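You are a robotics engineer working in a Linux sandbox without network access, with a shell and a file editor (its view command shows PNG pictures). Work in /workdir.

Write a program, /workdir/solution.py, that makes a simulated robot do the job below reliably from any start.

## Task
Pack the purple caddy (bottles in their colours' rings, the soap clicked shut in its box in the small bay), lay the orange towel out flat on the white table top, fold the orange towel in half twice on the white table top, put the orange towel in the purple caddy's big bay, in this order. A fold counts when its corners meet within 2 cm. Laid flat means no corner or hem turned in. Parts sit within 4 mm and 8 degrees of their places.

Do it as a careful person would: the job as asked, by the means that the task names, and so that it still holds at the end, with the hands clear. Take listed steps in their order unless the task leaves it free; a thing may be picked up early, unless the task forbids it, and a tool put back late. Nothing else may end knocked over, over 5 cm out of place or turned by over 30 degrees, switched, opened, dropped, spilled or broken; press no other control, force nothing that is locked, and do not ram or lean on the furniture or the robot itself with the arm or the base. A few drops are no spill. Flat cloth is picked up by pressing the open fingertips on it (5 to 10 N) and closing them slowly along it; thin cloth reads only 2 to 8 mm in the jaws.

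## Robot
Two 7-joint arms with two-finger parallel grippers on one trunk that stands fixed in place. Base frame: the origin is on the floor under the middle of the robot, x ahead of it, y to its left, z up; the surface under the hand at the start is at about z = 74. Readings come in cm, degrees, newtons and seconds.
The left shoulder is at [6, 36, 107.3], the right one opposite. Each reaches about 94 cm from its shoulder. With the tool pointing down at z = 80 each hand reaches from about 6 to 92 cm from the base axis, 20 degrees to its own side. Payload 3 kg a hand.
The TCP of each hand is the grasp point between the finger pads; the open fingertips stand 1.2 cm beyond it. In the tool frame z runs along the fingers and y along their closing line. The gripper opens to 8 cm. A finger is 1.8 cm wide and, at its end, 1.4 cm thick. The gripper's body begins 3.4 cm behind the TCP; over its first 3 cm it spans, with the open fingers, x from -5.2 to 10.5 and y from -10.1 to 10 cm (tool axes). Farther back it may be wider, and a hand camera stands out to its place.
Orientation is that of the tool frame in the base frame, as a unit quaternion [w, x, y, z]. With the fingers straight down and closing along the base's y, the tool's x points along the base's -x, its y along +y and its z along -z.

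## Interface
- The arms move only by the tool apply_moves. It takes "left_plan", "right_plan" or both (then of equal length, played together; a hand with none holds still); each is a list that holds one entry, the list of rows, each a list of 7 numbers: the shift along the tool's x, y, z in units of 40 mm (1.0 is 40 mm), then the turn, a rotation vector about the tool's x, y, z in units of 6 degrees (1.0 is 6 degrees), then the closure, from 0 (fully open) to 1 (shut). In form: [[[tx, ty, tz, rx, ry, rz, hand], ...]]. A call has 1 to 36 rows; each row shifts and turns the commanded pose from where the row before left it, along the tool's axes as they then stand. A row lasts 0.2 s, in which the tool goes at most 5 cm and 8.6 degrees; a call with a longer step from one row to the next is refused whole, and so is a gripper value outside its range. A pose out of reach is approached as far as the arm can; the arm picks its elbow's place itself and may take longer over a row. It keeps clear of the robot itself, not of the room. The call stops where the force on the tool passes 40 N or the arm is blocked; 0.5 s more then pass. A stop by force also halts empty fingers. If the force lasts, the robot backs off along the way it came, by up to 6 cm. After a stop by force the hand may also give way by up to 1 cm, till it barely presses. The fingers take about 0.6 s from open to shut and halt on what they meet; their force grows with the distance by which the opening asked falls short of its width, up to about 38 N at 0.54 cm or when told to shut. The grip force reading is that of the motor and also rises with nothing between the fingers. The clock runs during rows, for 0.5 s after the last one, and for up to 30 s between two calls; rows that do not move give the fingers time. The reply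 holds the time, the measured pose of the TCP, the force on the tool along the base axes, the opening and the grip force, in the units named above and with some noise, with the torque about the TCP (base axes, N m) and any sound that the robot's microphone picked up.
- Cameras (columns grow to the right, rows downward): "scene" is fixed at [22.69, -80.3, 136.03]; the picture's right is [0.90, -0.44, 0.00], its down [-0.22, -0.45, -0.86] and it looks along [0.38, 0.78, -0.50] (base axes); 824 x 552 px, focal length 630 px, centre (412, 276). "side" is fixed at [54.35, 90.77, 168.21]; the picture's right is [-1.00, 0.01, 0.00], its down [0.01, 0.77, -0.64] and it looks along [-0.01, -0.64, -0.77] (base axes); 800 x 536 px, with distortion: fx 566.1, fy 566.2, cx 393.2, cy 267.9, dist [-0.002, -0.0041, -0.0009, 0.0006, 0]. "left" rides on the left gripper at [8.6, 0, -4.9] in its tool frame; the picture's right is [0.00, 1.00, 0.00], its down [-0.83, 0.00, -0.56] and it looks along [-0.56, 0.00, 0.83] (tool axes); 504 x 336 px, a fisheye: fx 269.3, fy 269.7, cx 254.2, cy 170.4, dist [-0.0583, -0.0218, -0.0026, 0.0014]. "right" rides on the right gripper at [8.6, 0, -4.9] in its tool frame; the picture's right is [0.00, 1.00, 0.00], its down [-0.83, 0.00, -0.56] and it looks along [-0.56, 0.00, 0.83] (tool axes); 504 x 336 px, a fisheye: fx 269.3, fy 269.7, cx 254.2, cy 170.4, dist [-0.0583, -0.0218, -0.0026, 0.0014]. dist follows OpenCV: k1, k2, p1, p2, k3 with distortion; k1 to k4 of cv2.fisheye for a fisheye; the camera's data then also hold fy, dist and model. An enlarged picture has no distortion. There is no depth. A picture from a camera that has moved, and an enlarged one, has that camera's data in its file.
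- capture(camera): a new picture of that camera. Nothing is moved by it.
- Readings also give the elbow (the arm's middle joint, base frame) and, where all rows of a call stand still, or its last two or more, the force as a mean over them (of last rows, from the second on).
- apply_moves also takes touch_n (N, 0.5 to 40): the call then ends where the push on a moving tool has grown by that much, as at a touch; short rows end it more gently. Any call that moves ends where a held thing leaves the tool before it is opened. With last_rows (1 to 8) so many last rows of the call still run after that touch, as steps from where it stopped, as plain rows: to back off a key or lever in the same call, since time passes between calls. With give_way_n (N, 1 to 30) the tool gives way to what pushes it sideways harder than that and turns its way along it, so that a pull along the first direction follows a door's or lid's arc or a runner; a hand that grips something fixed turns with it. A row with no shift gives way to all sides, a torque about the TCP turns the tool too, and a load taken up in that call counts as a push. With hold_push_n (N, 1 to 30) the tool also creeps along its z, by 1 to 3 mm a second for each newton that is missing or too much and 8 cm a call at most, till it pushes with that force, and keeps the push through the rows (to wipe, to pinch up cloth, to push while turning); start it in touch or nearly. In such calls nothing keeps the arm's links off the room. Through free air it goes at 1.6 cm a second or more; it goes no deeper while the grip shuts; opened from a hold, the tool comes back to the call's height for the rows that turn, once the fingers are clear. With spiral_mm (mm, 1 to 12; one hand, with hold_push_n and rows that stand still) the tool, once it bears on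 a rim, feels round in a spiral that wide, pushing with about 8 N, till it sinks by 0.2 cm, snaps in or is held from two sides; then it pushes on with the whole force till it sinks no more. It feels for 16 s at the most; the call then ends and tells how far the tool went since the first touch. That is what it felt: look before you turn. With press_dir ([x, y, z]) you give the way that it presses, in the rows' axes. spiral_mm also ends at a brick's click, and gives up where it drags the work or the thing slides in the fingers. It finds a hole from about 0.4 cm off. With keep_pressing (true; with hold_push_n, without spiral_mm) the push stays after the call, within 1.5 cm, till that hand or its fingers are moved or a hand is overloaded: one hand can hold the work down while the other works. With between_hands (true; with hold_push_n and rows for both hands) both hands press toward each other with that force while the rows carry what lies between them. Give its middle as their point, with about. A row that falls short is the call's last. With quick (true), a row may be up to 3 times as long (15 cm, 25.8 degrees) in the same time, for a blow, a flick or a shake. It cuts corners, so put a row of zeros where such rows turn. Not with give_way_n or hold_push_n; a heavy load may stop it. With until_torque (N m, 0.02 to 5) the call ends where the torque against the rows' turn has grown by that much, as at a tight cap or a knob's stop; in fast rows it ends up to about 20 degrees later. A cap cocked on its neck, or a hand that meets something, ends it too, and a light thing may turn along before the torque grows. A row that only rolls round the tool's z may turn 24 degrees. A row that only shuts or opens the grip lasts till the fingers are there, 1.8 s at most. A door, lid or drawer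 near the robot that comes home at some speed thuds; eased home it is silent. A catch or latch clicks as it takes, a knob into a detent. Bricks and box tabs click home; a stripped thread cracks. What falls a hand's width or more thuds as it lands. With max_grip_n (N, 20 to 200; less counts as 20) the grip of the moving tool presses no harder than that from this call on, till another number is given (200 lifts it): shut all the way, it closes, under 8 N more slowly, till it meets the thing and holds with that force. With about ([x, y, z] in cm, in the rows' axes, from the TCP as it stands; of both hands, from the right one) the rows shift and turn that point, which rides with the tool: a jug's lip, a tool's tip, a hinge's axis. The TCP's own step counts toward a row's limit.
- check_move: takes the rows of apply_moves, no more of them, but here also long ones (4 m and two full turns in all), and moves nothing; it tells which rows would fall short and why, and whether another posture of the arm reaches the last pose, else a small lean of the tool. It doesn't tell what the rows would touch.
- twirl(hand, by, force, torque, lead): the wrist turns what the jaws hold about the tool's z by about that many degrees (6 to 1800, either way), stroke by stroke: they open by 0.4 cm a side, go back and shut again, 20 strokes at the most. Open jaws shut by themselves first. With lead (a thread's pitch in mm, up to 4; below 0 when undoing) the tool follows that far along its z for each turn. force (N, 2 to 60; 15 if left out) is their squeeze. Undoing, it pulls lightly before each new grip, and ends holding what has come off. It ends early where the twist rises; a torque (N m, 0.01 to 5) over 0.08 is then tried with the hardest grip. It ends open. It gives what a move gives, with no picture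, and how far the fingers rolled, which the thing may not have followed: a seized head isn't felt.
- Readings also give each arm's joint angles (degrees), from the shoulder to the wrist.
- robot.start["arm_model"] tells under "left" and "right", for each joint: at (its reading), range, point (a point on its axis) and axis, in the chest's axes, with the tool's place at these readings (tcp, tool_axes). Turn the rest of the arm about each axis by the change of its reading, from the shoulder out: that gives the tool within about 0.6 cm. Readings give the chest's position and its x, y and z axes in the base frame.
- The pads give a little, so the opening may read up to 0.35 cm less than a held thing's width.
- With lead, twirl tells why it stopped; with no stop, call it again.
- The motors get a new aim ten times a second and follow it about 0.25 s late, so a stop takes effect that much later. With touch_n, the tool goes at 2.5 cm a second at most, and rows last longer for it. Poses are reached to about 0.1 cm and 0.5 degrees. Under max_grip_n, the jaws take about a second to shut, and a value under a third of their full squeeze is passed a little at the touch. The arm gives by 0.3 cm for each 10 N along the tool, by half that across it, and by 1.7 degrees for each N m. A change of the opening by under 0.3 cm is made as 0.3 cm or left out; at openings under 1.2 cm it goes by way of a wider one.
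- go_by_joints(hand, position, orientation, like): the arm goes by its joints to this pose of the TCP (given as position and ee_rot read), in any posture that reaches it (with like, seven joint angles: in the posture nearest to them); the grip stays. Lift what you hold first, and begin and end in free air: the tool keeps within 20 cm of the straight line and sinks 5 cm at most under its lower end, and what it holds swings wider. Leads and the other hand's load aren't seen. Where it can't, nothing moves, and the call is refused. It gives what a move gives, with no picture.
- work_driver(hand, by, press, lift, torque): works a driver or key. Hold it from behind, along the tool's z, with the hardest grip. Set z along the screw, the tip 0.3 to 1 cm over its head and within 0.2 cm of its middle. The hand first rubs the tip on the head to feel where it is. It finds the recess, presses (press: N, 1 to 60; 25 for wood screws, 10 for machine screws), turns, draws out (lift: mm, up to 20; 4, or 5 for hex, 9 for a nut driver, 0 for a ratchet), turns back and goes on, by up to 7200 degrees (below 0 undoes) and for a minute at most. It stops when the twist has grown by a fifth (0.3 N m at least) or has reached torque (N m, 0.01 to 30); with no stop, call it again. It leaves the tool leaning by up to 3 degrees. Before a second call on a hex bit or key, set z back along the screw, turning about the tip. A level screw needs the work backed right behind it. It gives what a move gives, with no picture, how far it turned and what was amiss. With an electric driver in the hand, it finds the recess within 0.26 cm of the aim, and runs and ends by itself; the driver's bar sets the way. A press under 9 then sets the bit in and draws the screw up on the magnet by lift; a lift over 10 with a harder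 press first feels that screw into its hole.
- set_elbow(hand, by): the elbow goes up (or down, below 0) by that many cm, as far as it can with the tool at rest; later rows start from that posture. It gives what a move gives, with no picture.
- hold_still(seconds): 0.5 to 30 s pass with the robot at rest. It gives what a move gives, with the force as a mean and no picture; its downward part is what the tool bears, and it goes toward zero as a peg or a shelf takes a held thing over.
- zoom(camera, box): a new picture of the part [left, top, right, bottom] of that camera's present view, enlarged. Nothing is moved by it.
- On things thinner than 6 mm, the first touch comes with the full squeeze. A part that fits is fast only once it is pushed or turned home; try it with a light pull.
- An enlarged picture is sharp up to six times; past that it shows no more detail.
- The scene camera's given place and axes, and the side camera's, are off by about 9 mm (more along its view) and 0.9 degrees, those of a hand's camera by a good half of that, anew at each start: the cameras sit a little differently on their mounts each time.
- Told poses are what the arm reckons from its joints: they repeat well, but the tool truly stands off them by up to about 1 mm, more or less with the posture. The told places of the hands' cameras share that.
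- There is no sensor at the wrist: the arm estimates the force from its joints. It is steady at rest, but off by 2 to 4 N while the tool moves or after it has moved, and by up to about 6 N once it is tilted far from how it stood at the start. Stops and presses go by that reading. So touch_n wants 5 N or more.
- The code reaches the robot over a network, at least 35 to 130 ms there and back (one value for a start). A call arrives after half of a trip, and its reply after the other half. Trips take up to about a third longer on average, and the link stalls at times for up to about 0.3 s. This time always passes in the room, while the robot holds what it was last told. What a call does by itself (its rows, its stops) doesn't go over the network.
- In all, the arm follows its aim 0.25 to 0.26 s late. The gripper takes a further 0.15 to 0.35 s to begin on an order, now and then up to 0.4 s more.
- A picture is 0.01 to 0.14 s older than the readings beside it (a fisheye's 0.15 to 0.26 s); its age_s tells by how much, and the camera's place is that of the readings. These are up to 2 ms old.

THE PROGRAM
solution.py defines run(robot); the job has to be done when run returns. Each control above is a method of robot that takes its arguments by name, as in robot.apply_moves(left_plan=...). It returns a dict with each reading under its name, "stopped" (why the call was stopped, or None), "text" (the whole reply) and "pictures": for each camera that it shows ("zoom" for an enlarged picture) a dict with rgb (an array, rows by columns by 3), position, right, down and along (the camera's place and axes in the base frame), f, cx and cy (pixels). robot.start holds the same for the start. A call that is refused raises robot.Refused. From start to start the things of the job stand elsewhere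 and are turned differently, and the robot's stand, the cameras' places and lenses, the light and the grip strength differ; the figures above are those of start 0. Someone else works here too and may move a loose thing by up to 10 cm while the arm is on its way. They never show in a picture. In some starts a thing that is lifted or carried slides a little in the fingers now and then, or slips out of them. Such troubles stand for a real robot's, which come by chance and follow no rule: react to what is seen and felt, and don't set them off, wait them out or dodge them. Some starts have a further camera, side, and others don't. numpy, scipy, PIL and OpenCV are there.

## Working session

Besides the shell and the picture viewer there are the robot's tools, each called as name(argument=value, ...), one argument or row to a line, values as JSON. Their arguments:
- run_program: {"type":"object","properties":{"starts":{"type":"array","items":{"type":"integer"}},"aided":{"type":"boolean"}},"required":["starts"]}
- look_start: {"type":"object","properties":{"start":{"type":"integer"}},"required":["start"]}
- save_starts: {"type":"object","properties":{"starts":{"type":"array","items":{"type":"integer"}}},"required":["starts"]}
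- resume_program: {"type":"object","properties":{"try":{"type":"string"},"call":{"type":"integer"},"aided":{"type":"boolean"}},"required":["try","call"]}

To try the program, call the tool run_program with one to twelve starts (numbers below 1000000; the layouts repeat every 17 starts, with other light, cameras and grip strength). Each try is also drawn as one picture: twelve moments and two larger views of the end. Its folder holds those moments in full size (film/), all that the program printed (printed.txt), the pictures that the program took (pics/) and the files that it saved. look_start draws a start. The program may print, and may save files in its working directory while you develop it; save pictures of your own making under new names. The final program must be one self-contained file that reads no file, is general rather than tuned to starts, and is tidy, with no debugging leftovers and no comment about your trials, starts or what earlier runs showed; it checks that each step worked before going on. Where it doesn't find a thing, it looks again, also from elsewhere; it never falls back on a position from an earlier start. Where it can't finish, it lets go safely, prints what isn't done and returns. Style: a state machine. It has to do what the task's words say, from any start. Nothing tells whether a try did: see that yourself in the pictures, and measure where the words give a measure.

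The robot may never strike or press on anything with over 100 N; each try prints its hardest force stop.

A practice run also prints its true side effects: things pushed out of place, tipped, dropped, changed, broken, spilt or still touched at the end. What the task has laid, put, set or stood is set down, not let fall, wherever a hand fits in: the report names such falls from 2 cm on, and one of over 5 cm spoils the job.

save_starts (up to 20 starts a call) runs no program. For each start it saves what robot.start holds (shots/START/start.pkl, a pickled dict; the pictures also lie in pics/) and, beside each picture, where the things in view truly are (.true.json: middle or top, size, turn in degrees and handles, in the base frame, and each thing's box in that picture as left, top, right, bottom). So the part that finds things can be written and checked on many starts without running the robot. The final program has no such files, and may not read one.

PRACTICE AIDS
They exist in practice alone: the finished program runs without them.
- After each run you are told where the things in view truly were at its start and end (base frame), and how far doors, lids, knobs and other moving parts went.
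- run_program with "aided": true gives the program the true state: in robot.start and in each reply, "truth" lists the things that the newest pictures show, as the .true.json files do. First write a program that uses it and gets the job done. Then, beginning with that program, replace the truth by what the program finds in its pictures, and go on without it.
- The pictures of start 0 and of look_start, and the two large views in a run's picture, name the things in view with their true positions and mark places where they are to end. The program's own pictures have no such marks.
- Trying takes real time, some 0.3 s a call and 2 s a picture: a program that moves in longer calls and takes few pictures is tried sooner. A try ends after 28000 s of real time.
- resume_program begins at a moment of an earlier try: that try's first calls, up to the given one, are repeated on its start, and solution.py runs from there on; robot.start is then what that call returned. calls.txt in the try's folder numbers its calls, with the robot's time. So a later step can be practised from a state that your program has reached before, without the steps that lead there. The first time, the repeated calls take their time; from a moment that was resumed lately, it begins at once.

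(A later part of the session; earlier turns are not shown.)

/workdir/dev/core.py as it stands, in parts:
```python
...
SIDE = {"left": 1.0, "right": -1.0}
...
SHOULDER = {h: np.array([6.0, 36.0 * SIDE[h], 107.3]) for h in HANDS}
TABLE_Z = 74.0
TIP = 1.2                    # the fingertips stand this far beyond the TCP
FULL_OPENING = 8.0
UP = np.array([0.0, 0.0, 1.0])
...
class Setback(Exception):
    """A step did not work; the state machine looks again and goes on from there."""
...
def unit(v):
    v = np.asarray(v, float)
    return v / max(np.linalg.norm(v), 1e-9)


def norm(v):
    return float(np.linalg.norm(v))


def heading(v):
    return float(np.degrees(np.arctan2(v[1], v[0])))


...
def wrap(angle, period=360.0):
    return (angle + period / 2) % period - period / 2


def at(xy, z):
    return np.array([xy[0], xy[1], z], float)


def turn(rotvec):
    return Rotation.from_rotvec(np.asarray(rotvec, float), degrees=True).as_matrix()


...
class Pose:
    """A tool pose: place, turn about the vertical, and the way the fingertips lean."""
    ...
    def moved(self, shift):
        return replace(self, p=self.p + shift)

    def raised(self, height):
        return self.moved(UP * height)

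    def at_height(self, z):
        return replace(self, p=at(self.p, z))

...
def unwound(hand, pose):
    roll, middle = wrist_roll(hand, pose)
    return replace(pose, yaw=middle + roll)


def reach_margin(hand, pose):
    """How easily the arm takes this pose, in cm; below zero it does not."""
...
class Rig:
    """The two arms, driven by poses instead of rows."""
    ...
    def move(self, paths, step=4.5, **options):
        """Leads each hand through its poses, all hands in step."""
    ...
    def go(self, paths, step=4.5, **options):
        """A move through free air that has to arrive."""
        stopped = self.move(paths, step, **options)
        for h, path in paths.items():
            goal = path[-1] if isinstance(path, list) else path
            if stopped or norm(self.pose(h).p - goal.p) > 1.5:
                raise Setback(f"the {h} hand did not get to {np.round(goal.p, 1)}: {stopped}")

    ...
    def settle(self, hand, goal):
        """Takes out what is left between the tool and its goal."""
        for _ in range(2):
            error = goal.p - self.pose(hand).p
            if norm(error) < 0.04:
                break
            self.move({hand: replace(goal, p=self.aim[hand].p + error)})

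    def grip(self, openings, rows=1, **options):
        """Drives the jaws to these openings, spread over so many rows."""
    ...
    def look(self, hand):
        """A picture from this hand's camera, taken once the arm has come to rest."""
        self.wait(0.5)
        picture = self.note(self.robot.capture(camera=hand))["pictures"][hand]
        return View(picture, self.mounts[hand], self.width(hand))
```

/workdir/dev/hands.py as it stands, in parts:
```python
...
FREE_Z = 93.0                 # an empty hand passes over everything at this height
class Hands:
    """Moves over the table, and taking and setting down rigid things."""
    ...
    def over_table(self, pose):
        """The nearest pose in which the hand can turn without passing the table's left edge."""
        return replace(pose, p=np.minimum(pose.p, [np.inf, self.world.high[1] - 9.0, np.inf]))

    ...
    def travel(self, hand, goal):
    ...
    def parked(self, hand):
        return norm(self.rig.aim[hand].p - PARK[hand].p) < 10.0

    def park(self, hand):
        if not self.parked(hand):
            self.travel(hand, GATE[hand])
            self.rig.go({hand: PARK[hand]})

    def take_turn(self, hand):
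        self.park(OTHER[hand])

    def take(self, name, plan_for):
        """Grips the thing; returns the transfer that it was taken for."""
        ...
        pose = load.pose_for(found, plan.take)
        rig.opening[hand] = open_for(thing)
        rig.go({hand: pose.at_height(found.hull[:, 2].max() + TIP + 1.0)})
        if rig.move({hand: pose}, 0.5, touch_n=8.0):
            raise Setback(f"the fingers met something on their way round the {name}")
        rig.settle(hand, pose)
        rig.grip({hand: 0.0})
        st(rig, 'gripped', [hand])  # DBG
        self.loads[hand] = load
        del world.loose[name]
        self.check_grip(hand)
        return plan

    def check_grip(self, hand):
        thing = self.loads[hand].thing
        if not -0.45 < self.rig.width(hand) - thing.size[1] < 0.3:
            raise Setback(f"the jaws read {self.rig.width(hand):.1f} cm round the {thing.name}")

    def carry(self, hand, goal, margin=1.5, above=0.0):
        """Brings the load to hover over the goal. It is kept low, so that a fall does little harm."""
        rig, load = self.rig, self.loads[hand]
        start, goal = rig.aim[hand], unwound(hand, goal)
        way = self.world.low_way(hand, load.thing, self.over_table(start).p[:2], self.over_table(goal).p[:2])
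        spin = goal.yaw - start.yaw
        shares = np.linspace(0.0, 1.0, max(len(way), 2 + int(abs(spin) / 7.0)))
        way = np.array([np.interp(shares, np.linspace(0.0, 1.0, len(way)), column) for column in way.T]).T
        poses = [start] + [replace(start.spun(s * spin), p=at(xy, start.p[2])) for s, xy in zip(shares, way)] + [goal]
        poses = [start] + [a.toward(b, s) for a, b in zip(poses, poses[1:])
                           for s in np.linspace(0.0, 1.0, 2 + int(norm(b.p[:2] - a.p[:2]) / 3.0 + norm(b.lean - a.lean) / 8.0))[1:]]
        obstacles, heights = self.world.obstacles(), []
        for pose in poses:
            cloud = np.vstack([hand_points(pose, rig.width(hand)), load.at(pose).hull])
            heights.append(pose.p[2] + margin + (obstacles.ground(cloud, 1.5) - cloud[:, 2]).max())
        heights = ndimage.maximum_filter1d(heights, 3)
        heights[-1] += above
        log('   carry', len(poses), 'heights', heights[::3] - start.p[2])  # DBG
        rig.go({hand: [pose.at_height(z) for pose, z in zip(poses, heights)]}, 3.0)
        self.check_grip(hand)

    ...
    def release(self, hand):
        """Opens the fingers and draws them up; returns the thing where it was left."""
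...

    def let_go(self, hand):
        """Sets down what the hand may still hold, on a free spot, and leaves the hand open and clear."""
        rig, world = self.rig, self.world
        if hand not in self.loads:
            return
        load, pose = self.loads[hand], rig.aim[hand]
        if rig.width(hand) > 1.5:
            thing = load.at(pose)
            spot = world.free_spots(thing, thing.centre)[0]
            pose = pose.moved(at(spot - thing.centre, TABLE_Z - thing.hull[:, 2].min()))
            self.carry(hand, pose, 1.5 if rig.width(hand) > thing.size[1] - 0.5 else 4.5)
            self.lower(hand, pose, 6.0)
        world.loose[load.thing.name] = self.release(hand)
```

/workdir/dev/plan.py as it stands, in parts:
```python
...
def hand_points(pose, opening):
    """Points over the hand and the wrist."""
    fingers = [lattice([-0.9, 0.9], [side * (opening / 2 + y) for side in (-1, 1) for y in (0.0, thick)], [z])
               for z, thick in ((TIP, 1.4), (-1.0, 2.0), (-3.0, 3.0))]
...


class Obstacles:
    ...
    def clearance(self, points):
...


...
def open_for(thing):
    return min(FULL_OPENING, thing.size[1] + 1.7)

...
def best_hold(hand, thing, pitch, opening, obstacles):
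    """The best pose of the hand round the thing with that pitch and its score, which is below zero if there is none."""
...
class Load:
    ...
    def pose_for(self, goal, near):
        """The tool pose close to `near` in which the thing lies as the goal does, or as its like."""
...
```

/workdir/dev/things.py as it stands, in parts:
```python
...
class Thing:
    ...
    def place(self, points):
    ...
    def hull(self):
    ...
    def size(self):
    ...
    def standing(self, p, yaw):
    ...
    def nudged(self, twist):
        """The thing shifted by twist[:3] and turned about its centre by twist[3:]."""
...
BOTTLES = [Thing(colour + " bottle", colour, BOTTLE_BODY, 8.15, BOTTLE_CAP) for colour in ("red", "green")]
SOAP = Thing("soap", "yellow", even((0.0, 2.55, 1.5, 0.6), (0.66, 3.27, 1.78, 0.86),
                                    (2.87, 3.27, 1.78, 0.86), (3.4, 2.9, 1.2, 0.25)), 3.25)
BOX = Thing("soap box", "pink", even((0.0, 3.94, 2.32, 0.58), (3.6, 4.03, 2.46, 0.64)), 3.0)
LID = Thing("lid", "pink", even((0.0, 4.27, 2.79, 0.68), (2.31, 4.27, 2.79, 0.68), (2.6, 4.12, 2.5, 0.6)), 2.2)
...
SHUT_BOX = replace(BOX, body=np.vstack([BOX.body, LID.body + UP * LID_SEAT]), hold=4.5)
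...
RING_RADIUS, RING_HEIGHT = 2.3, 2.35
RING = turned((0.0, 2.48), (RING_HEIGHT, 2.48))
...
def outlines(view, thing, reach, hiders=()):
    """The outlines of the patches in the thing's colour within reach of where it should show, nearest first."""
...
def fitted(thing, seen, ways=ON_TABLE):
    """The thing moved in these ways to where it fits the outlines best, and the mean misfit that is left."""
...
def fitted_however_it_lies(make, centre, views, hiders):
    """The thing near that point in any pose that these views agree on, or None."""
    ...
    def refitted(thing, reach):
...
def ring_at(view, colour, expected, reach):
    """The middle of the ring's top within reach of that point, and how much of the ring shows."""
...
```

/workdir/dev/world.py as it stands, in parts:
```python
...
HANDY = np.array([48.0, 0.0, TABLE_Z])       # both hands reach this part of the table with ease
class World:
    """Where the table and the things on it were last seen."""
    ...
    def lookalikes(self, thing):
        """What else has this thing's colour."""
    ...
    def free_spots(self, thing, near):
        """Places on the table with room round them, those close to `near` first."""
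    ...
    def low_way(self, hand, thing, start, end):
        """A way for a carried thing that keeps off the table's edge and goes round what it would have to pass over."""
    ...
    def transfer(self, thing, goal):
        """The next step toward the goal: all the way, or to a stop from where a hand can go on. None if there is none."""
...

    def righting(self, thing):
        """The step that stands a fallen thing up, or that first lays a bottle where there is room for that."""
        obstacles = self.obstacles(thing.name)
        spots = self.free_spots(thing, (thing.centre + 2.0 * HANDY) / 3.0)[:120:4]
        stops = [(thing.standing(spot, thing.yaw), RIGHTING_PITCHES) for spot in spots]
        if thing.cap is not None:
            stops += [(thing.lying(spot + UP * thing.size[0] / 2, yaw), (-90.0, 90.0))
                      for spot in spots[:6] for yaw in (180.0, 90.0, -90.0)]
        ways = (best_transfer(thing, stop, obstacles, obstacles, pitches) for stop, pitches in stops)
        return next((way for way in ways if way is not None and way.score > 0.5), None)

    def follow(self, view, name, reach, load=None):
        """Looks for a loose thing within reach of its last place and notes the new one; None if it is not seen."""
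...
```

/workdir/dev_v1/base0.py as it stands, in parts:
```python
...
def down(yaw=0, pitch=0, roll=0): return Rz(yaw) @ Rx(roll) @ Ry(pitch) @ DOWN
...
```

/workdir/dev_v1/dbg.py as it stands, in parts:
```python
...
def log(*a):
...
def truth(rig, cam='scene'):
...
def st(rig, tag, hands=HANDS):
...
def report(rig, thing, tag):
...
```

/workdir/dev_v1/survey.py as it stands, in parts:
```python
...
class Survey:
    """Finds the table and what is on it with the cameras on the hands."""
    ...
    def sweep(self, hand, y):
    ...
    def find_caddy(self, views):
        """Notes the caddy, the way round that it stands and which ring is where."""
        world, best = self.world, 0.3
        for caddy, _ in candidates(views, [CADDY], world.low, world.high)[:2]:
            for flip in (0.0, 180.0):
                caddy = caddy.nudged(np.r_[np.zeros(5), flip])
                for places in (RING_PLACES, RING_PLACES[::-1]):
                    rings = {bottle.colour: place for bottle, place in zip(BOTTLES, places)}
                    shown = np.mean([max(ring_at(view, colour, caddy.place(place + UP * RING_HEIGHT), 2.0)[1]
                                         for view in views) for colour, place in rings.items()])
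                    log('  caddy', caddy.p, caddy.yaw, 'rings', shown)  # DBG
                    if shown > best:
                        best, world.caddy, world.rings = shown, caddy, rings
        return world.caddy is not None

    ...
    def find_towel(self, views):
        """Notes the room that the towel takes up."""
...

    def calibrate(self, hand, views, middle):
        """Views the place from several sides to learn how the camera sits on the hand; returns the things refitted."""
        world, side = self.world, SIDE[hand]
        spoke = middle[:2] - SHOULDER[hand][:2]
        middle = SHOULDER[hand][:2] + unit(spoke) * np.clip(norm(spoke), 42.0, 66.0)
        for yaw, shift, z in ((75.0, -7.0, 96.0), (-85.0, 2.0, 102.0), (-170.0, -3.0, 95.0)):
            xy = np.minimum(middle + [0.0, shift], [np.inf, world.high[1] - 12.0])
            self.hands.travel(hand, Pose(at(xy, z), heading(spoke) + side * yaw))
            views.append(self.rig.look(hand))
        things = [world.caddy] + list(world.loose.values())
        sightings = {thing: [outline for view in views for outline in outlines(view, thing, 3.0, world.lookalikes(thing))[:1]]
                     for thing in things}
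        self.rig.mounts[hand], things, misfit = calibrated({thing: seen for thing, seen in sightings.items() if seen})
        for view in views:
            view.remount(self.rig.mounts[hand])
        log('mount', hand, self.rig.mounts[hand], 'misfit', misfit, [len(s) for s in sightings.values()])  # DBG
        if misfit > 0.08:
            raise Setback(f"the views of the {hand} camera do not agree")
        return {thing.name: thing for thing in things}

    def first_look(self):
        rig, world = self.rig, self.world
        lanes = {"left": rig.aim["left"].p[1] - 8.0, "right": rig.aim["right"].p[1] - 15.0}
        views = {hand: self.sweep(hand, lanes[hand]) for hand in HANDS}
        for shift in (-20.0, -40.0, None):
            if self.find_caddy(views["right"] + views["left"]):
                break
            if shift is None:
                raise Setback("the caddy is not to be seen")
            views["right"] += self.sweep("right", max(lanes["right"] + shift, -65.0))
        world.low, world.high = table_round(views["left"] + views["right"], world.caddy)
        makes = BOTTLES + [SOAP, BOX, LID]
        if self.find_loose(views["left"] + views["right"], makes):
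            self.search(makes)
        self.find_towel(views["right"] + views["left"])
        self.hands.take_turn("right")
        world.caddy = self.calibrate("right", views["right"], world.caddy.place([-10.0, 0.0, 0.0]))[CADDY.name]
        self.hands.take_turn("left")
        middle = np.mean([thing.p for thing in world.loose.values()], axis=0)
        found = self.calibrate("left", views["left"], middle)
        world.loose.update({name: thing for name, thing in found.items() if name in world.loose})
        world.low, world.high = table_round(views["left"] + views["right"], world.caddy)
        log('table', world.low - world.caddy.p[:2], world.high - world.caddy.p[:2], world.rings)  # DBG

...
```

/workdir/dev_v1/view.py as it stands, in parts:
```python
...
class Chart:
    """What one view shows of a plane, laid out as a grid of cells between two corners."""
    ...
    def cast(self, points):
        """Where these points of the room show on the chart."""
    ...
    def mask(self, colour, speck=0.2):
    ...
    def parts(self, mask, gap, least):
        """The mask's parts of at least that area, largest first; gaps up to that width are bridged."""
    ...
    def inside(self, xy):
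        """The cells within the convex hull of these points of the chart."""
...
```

```bash
cd /workdir && python3 - <<'E'
def sub(path, a, b):
    s=open(path).read(); assert a in s, (path, a); open(path,'w').write(s.replace(a,b,1))
sub('dev/hands.py','''        self.loads[hand] = load
        del world.loose[name]
        self.check_grip(hand)
        return plan

    def check_grip(self, hand):
        thing = self.loads[hand].thing
        if not -0.45 < self.rig.width(hand) - thing.size[1] < 0.3:
            raise Setback(f"the jaws read {self.rig.width(hand):.1f} cm round the {thing.name}")
''','''        self.check_grip(hand, thing.size[1], name)
        self.loads[hand] = load
        del world.loose[name]
        return plan

    def check_grip(self, hand, width, name):
        if abs(self.rig.width(hand) - width) > 0.4:
            raise Setback(f"the jaws read {self.rig.width(hand):.1f} cm, not {width:.1f}, round the {name}")
''')
sub('dev/hands.py','''        rig, load = self.rig, self.loads[hand]
        start, goal = rig.aim[hand], unwound(hand, goal)
        way = self.world.low_way(hand, load.thing, self.over_table(start).p[:2], self.over_table(goal).p[:2])
        spin = goal.yaw - start.yaw
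''','''        rig, load, width = self.rig, self.loads[hand], self.rig.width(hand)
        start, goal = rig.aim[hand], unwound(hand, goal)
        spin = goal.yaw - start.yaw
        ends = [self.over_table(pose) if abs(spin) > 15.0 else pose for pose in (start, goal)]
        way = self.world.low_way(hand, load.thing, ends[0].p[:2], ends[1].p[:2])
''')
sub('dev/hands.py','hand_points(pose, rig.width(hand)), load','hand_points(pose, width), load')
sub('dev/hands.py','''3.0)
        self.check_grip(hand)

    def lower(self, hand, pose, force=8.0):
        """Feels the load down on its place; returns by how much it stayed too high."""
        rig = self.rig
        above = pose.at_height(rig.aim[hand].p[2])
        rig.go({hand: above}, 2.0)
        rig.settle(hand, above)
        rig.move({hand: rig.aim[hand].at_height(pose.p[2] - 0.4)}, 0.3, touch_n=force)
        st(rig, 'lowered', [hand])  # DBG
        self.check_grip(hand)
        return''','''3.0)
        self.check_grip(hand, width, load.thing.name)

    def lower(self, hand, pose, force=8.0, margin=1.5):
        """Carries the load over its place and feels it down; returns by how much it stayed too high."""
        rig, width = self.rig, self.rig.width(hand)
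        self.carry(hand, pose, margin)
        rig.settle(hand, pose.at_height(rig.aim[hand].p[2]))
        rig.move({hand: rig.aim[hand].at_height(pose.p[2] - 0.4)}, 0.3, touch_n=force)
        st(rig, 'lowered', [hand])  # DBG
        self.check_grip(hand, width, self.loads[hand].thing.name)
        return''')
s=open('dev/hands.py').read()
s=s[:s.index('    def let_go(self, hand):')]+'''    def let_go(self, hand):
        """Sets down what the hand may still hold, on a free spot, and leaves the hand open and clear."""
        rig, world = self.rig, self.world
        if hand in self.loads:
            thing = self.loads[hand].at(rig.aim[hand])
            if rig.width(hand) > 1.5:
                spot = world.free_spots(thing, thing.centre)[0]
                pose = rig.aim[hand].moved(at(spot - thing.centre, TABLE_Z - thing.hull[:, 2].min()))
                self.lower(hand, pose, 6.0, 2.0 if rig.width(hand) > thing.size[1] - 0.5 else 4.5)
            world.loose[thing.name] = self.release(hand)
        elif rig.aim[hand].p[2] < FREE_Z:
            rig.grip({hand: min(FULL_OPENING, rig.width(hand) + 1.0)})
            rig.go({hand: rig.aim[hand].at_height(FREE_Z)}, 3.0)
        rig.opening[hand] = FULL_OPENING

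    def drag(self, thing):
        """Draws a thing that is hemmed in toward free room, with the fingertips pressed on its top."""
        rig, world = self.rig, self.world
        obstacles, top = world.obstacles(thing.name), at(thing.centre, thing.hull[:, 2].max() + TIP)
        pull = 5.0 * unit(at(world.free_spots(thing, (thing.centre + HANDY) / 2)[0] - thing.centre, 0.0))
        hand, pose = max(((hand, Pose(top, yaw)) for hand in HANDS for yaw in np.arange(0.0, 360.0, 30.0)),
                         key=lambda option: min(reach_margin(*option), obstacles.clearance(hand_points(option[1], 1.0))))
        self.take_turn(hand)
        rig.opening[hand] = 1.0
        self.travel(hand, pose.raised(2.0))
        if rig.move({hand: pose.raised(-2.0)}, 0.3, touch_n=6.0):
            rig.move({hand: [rig.aim[hand].raised(-0.1), rig.aim[hand].moved(pull - 0.1 * UP)]}, 0.4, touch_n=15.0)
'''
open('dev/hands.py','w').write(s)
sub('dev/world.py','''    def righting(self, thing):''','''    def can_take(self, thing):
        obstacles = self.obstacles(thing.name)
        return any(best_hold(hand, thing, pitch, open_for(thing), obstacles)[0] > 0.0
                   for hand in HANDS for pitch in (0.0, -20.0, 20.0))

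    def righting(self, thing):''')
# ---- survey
sub('dev/survey.py','''    def calibrate(self, hand, views, middle):
        """Views the place from several sides to learn how the camera sits on the hand; returns the things refitted."""
        world, side = self.world, SIDE[hand]
        spoke = middle[:2] - SHOULDER[hand][:2]
        middle = SHOULDER[hand][:2] + unit(spoke) * np.clip(norm(spoke), 42.0, 66.0)
        for yaw, shift, z in ((75.0, -7.0, 96.0), (-85.0, 2.0, 102.0), (-170.0, -3.0, 95.0)):
            xy = np.minimum(middle + [0.0, shift], [np.inf, world.high[1] - 12.0])
            self.hands.travel(hand, Pose(at(xy, z), heading(spoke) + side * yaw))
            views.append(self.rig.look(hand))
''','''    def circle(self, hand, middle):
        """Views of a place from three sides."""
        self.hands.take_turn(hand)
        spoke, views = middle[:2] - SHOULDER[hand][:2], []
        middle = SHOULDER[hand][:2] + unit(spoke) * np.clip(norm(spoke), 42.0, 66.0)
        for yaw, shift, z in ((75.0, -7.0, 96.0), (-85.0, 2.0, 102.0), (-170.0, -3.0, 95.0)):
            xy = np.minimum(middle + [0.0, shift], [np.inf, self.world.high[1] - 12.0])
            self.hands.travel(hand, Pose(at(xy, z), heading(spoke) + SIDE[hand] * yaw))
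            views.append(self.rig.look(hand))
        return views

    def calibrate(self, hand, views, middle):
        """Views the place from several sides to learn how the camera sits on the hand; returns the things refitted."""
        world = self.world
        views += self.circle(hand, middle)
''')
sub('dev/survey.py','''        self.hands.take_turn("right")
        world.caddy =''','''        world.caddy =''')
sub('dev/survey.py','''        self.hands.take_turn("left")
        middle =''','''        middle =''')
open('dev/survey.py','a').write('''
    def both_lanes(self):
        """Views of the whole table."""
        views = []
        lanes = {"left": self.world.high[1] - 22.0, "right": self.world.caddy.p[1] + 14.0}
        for hand in sorted(HANDS, key=self.hands.parked):
            self.hands.take_turn(hand)
            views += self.sweep(hand, lanes[hand])
        return views

    def refit(self, thing, views, reach):
        """The thing where these views agree that it stands, within reach of its last place; None if they don't."""
        hiders = self.world.lookalikes(thing)
        seen = [outline for view in views for outline in outlines(view, thing, reach, hiders)[:1]]
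        found, misfit = fitted(thing, seen) if len(seen) > 1 else (None, np.inf)
        log('   refit', thing.name, len(seen), misfit, found and found.p - thing.p)  # DBG
        return found if misfit < 0.1 else None

    def stray(self, thing, views):
        """Looks for a thing that has left its place and may have fallen over."""
        world, hiders = self.world, self.world.lookalikes(thing)
        patches = []
        for view in views:
            chart = Chart(view, world.low, world.high, 0.3, UP * (TABLE_Z + 2.0))
            for other in hiders:
                chart.seen &= ~chart.inside(chart.cast(other.hull))
            patches += [(part.sum(), chart.xy[part].mean(axis=0)) for part in chart.parts(chart.mask(thing.colour), 3.0, 6.0)[:3]]
        tried = []
        for _, centre in sorted(patches, key=lambda patch: -patch[0]):
            if len(tried) < 3 and all(norm(centre - other) > 6.0 for other in tried):
                tried.append(centre)
                hand = min(HANDS, key=lambda h: abs(norm(centre - SHOULDER[h][:2]) - 45.0))
                found = fitted_however_it_lies(thing, centre, self.circle(hand, centre), hiders)
                if found is not None:
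                    return found
        raise Setback(f"the {thing.name} is not to be seen on the table")

    def review(self):
        """Looks the table over again and notes where everything has come to lie."""
        world, views = self.world, self.both_lanes()
        caddy = self.refit(world.caddy, views, 12.0)
        if caddy is None and self.find_caddy(views):
            caddy = self.refit(world.caddy, views, 3.0)
        world.caddy = caddy or world.caddy
        self.find_towel(views)
        found = {name: self.refit(thing, views, 2.5) for name, thing in world.loose.items()}
        world.loose.update({name: thing for name, thing in found.items() if thing is not None})
        for name in [name for name, thing in found.items() if thing is None]:
            world.loose[name] = self.stray(world.loose[name], views)
''')
sub('dev/survey.py','''        world, best = self.world, 0.3
        for caddy, _ in''','''        world, best = self.world, 0.3
        for caddy, _ in''')
E
cat > dev/packing.py <<'E'


# ------------------------------------------------------------------ packing

# The lid fits too closely to be set straight down. It goes on corner first and draws the box into line as it levels.
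# Each stage: where that corner is, along, across and above its seat, and how much higher the next corners are.
LID_CORNER = np.array([4.1, 2.5, 0.0])
LID_STAGES = ((0.3, 0.3, 1.3, 1.0), (0.3, 0.3, 0.0, 1.0), (0.3, 0.3, 0.0, 1.0), (0.05, 0.05, 0.0, 0.95), (0.0, 0.0, 0.05, 0.6),
              (-0.4, 0.0, 0.05, 0.55), (-0.4, -0.4, 0.05, 0.55), (-0.6, -0.4, 0.05, 0.45), (-0.6, -0.7, 0.05, 0.4),
              (-0.8, -0.7, 0.05, 0.3), (-0.8, -0.95, 0.05, 0.2), (-0.9, -1.05, 0.1, 0.0))


class Packing:
    """The steps that fill the caddy."""

    def __init__(self, rig, world, hands):
        self.rig, self.world, self.hands = rig, world, hands
        self.lid_turn = 0.0           # which corner of the lid goes first

    def plan_for(self, thing):
        world = self.world
        plan = world.transfer(thing, world.goal(thing))
        if plan is None:
            box_blocked = thing.name in (SOAP.name, LID.name) and world.can_take(thing)
            self.hands.drag(world.loose[BOX.name] if box_blocked else thing)
            raise Setback(f"there was no room to move the {thing.name}")
        return plan

    def fetch(self, name):
        """Gets a loose thing into a hand that can put it in its place, by way of stops on the table where needed.
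        Returns that hand and its pose at the place."""
        world, hands = self.world, self.hands
        for _ in range(5):
            plan = hands.take(name, self.plan_for)
            if norm(plan.goal.p - world.goal(plan.goal).p) < 0.1:
                return plan.hand, plan.put
            hands.lower(plan.hand, plan.put, 6.0)
            world.loose[name] = hands.release(plan.hand)
        raise Setback(f"the {name} does not get nearer to its place")

    def sight_place(self, hand, pose, lead, find):
        """Hovers so that the load's place shows `lead` ahead of it and has `find` note that place; returns the pose there."""
        hands, load = self.hands, self.hands.loads[hand]
        for above in (0.0, 6.0):
            hands.carry(hand, pose.moved(at(-lead * unit(pose.R[:2, 0]), 0.0)), above=above)
            before = self.world.goal(load.thing)
            if find(self.rig.look(hand), load.at(self.rig.pose(hand))):
                goal = self.world.goal(load.thing)
                pose = load.pose_for(goal, pose)
                if norm(goal.p - before.p) < 1.0:
                    return pose
        raise Setback(f"the place for the {load.thing.name} is not where it was")

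    def find_ring(self, view, bottle):
        world = self.world
        top = world.goal(bottle).p + UP * RING_HEIGHT
        found, shown = ring_at(view, bottle.colour, top, 1.0)
        log('   ring', found - top, shown)  # DBG
        if shown > 0.4:
            world.caddy = world.caddy.nudged(np.r_[found - top, np.zeros(3)])
            report(self.rig, world.caddy, 'by ring')  # DBG
        return shown > 0.4

    def find_box(self, view, load=None):
        found = self.world.follow(view, BOX.name, 12.0, load)
        report(self.rig, found, 'as target')  # DBG
        return found is not None

    def insert(self, hand, pose, lift=0.0):
        """Lowers the load into its place and lets go of it there."""
        name = self.hands.loads[hand].thing.name
        high = self.hands.lower(hand, pose)
        log('   stays high by', high)  # DBG
        if high > 1.4:
            raise Setback(f"the {name} does not go into its place")
        self.rig.go({hand: self.rig.aim[hand].raised(lift)})
        self.world.loose[name] = self.hands.release(hand)

    def off_place(self, thing, views):
        """How far the thing is from its goal in these views."""
        goal = self.world.goal(thing)
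        if thing.cap is not None:
            goal = replace(goal, body=np.vstack([goal.body, RING]))
        seen = [outline for view in views for outline in outlines(view, goal, 2.0)[:1]]
        found, misfit = fitted(goal, seen) if seen else (goal, np.inf)
        log('   placed', thing.name, [len(o.normals) for o in seen], misfit, found.p - goal.p, wrap(found.yaw - goal.yaw))  # DBG
        report(self.rig, found, 'placed'); report(self.rig, goal, 'goal')  # DBG
        askew = thing.cap is None and abs(wrap(found.yaw - goal.yaw, 180.0)) > 7.0
        return np.inf if misfit > 0.2 or askew else norm(found.p - goal.p)

    def confirm(self, thing, view, tolerance):
        if self.off_place(thing, [view]) > tolerance:
            raise Setback(f"the {thing.name} is not in its place")

    def arrived(self, name, tolerance):
        thing = self.world.loose[name]
        return thing.R[2, 2] > 0.99 and norm(thing.p - self.world.goal(thing).p) < tolerance

    def bottle(self, bottle):
        world = self.world
        if not self.arrived(bottle.name, 0.8):
            hand, pose = self.fetch(bottle.name)
            self.insert(hand, self.sight_place(hand, pose, 4.8, self.find_ring))
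            self.confirm(bottle, self.rig.look(hand), 0.8)
        del world.loose[bottle.name]
        world.packed[bottle.name] = bottle

    def soap(self):
        if not self.arrived(SOAP.name, 0.7):
            hand, pose = self.fetch(SOAP.name)
            self.insert(hand, self.sight_place(hand, pose, 3.0, self.find_box), 0.15)
            view = self.rig.look(hand)
            self.find_box(view)
            self.confirm(SOAP, view, 0.7)
        del self.world.loose[SOAP.name]

    def lid(self):
        rig, world, hands = self.rig, self.world, self.hands
        hand, pose = self.fetch(LID.name)
        pose = self.sight_place(hand, pose, 3.0, self.find_box)
        hands.carry(hand, pose)
        self.lid_turn += 180.0
        seat, load = world.goal(LID).nudged(np.r_[np.zeros(5), self.lid_turn]), hands.loads[hand]
        path = []
        for *shift, rise in LID_STAGES:
            R = seat.R @ turn(np.degrees([-rise / 2 / LID_CORNER[1], rise / 2 / LID_CORNER[0], 0.0]))
            path.append(load.pose_for(replace(seat, p=seat.place(LID_CORNER + shift) - R @ LID_CORNER, R=R), pose))
        rig.go({hand: path[0]})
        rig.settle(hand, path[0])
        stopped = rig.move({hand: path[1:]}, 0.17, touch_n=16.0) or not rig.move({hand: rig.aim[hand].raised(-0.9)}, 0.2, touch_n=6.0)
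        high = rig.pose(hand).p[2] - pose.p[2]
        st(rig, f'hooked, high {high:.2f}', [hand])  # DBG
        hands.check_grip(hand, LID.size[1], LID.name)
        if stopped or abs(high) > 0.22:
            raise Setback("the lid does not go down on the box")
        lid = hands.release(hand)
        world.loose[BOX.name] = SHUT_BOX.standing(at(lid.p, TABLE_Z), lid.yaw)

    def click(self):
        """Presses on the lid till it is heard to snap."""
        rig, world, hands = self.rig, self.world, self.hands
        plan = self.plan_for(world.loose[BOX.name])
        hand = next((hand for hand in HANDS if not hands.parked(hand)), plan.hand)
        for force in (28.0, 36.0):
            box = world.loose[BOX.name]
            top = replace(rig.aim[hand], p=at(box.p, TABLE_Z + box.size[2] + TIP), lean=np.zeros(2))
            rig.opening[hand], rig.sounds = 1.0, ""
            rig.go({hand: [top.raised(5.0), top.raised(1.2)]}, 2.0)
            rig.move({hand: top.raised(-1.6)}, 0.2, touch_n=force)
            st0 = rig.sounds; st(rig, 'pressed', [hand]); rig.sounds = st0  # DBG
            rig.go({hand: top.raised(6.0)})
            rig.opening[hand] = FULL_OPENING
            if "snap" in rig.sounds or "click" in rig.sounds:
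                return
        raise Setback("the lid was not heard to click")

    def box(self):
        world = self.world
        if not self.arrived(BOX.name, 0.35):
            hand, pose = self.fetch(BOX.name)
            self.insert(hand, pose)
            self.confirm(SHUT_BOX, self.rig.look(hand), 0.8)
        del world.loose[BOX.name]
        world.packed[BOX.name] = SHUT_BOX
E
cat > dev/x_run.py <<'E'

def run(robot):
    rig, world = Rig(robot), World()
    hands = Hands(rig, world); survey = Survey(rig, world, hands); packing = Packing(rig, world, hands)
    survey.first_look()
    rig.state['truth'] = robot.start.get('truth')
    for t in [world.caddy] + list(world.loose.values()): report(rig, t, 'survey')
    steps = [lambda: packing.bottle(BOTTLES[0]), lambda: packing.bottle(BOTTLES[1]), packing.soap, packing.lid, packing.click, packing.box]
    fails, recover = 0, False
    while steps and fails < 7:
        try:
            if recover:
                for h in HANDS: hands.let_go(h)
                survey.review(); recover = False
                T = truth(rig)
                for t in [world.caddy] + list(world.loose.values()): report(rig, t, 'review')
            steps[0](); steps.pop(0)
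        except Setback as e:
            fails += 1; recover = True
            st(rig, 'SETBACK ' + str(e), [h for h in HANDS if not hands.parked(h)])
            log('    truth', {k[:9]: (v.get('centre'), v.get('tilt')) for k, v in truth(rig).items() if 'tilt' in v})
    if not steps:
        for h in HANDS: hands.park(h)
        log('ALL DONE')
    print('done' if not steps else 'FAILED', fails)
E
./build.sh core view things plan world hands survey packing dbg x_run
```

```text
1474 solution.py
```

```bash
cd /workdir; ls; ls dev; wc -l dev/*.py; cat build.sh
```

```text
__pycache__
build.sh
dev
dev_v1
lib.py
mont.py
pics
runs
shots
solution.py
start0
summ.py
base0.py
core.py
dbg.py
hands.py
packing.py
plan.py
survey.py
things.py
view.py
view_old.py
world.py
x_cloth.py
x_pack.py
x_run.py
x_run2.py
   53 dev/base0.py
  276 dev/core.py
   24 dev/dbg.py
  156 dev/hands.py
  164 dev/packing.py
  147 dev/plan.py
  165 dev/survey.py
  253 dev/things.py
  148 dev/view.py
  111 dev/view_old.py
  116 dev/world.py
  100 dev/x_cloth.py
   60 dev/x_pack.py
   25 dev/x_run.py
   29 dev/x_run2.py
 1827 total
#!/bin/bash
# usage: build.sh part...   (development build with logging)
cd /workdir; f=""; for p in "$@"; do f="$f dev/$p.py"; done
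cat $f > solution.py && python3 -m py_compile solution.py && wc -l solution.py
```

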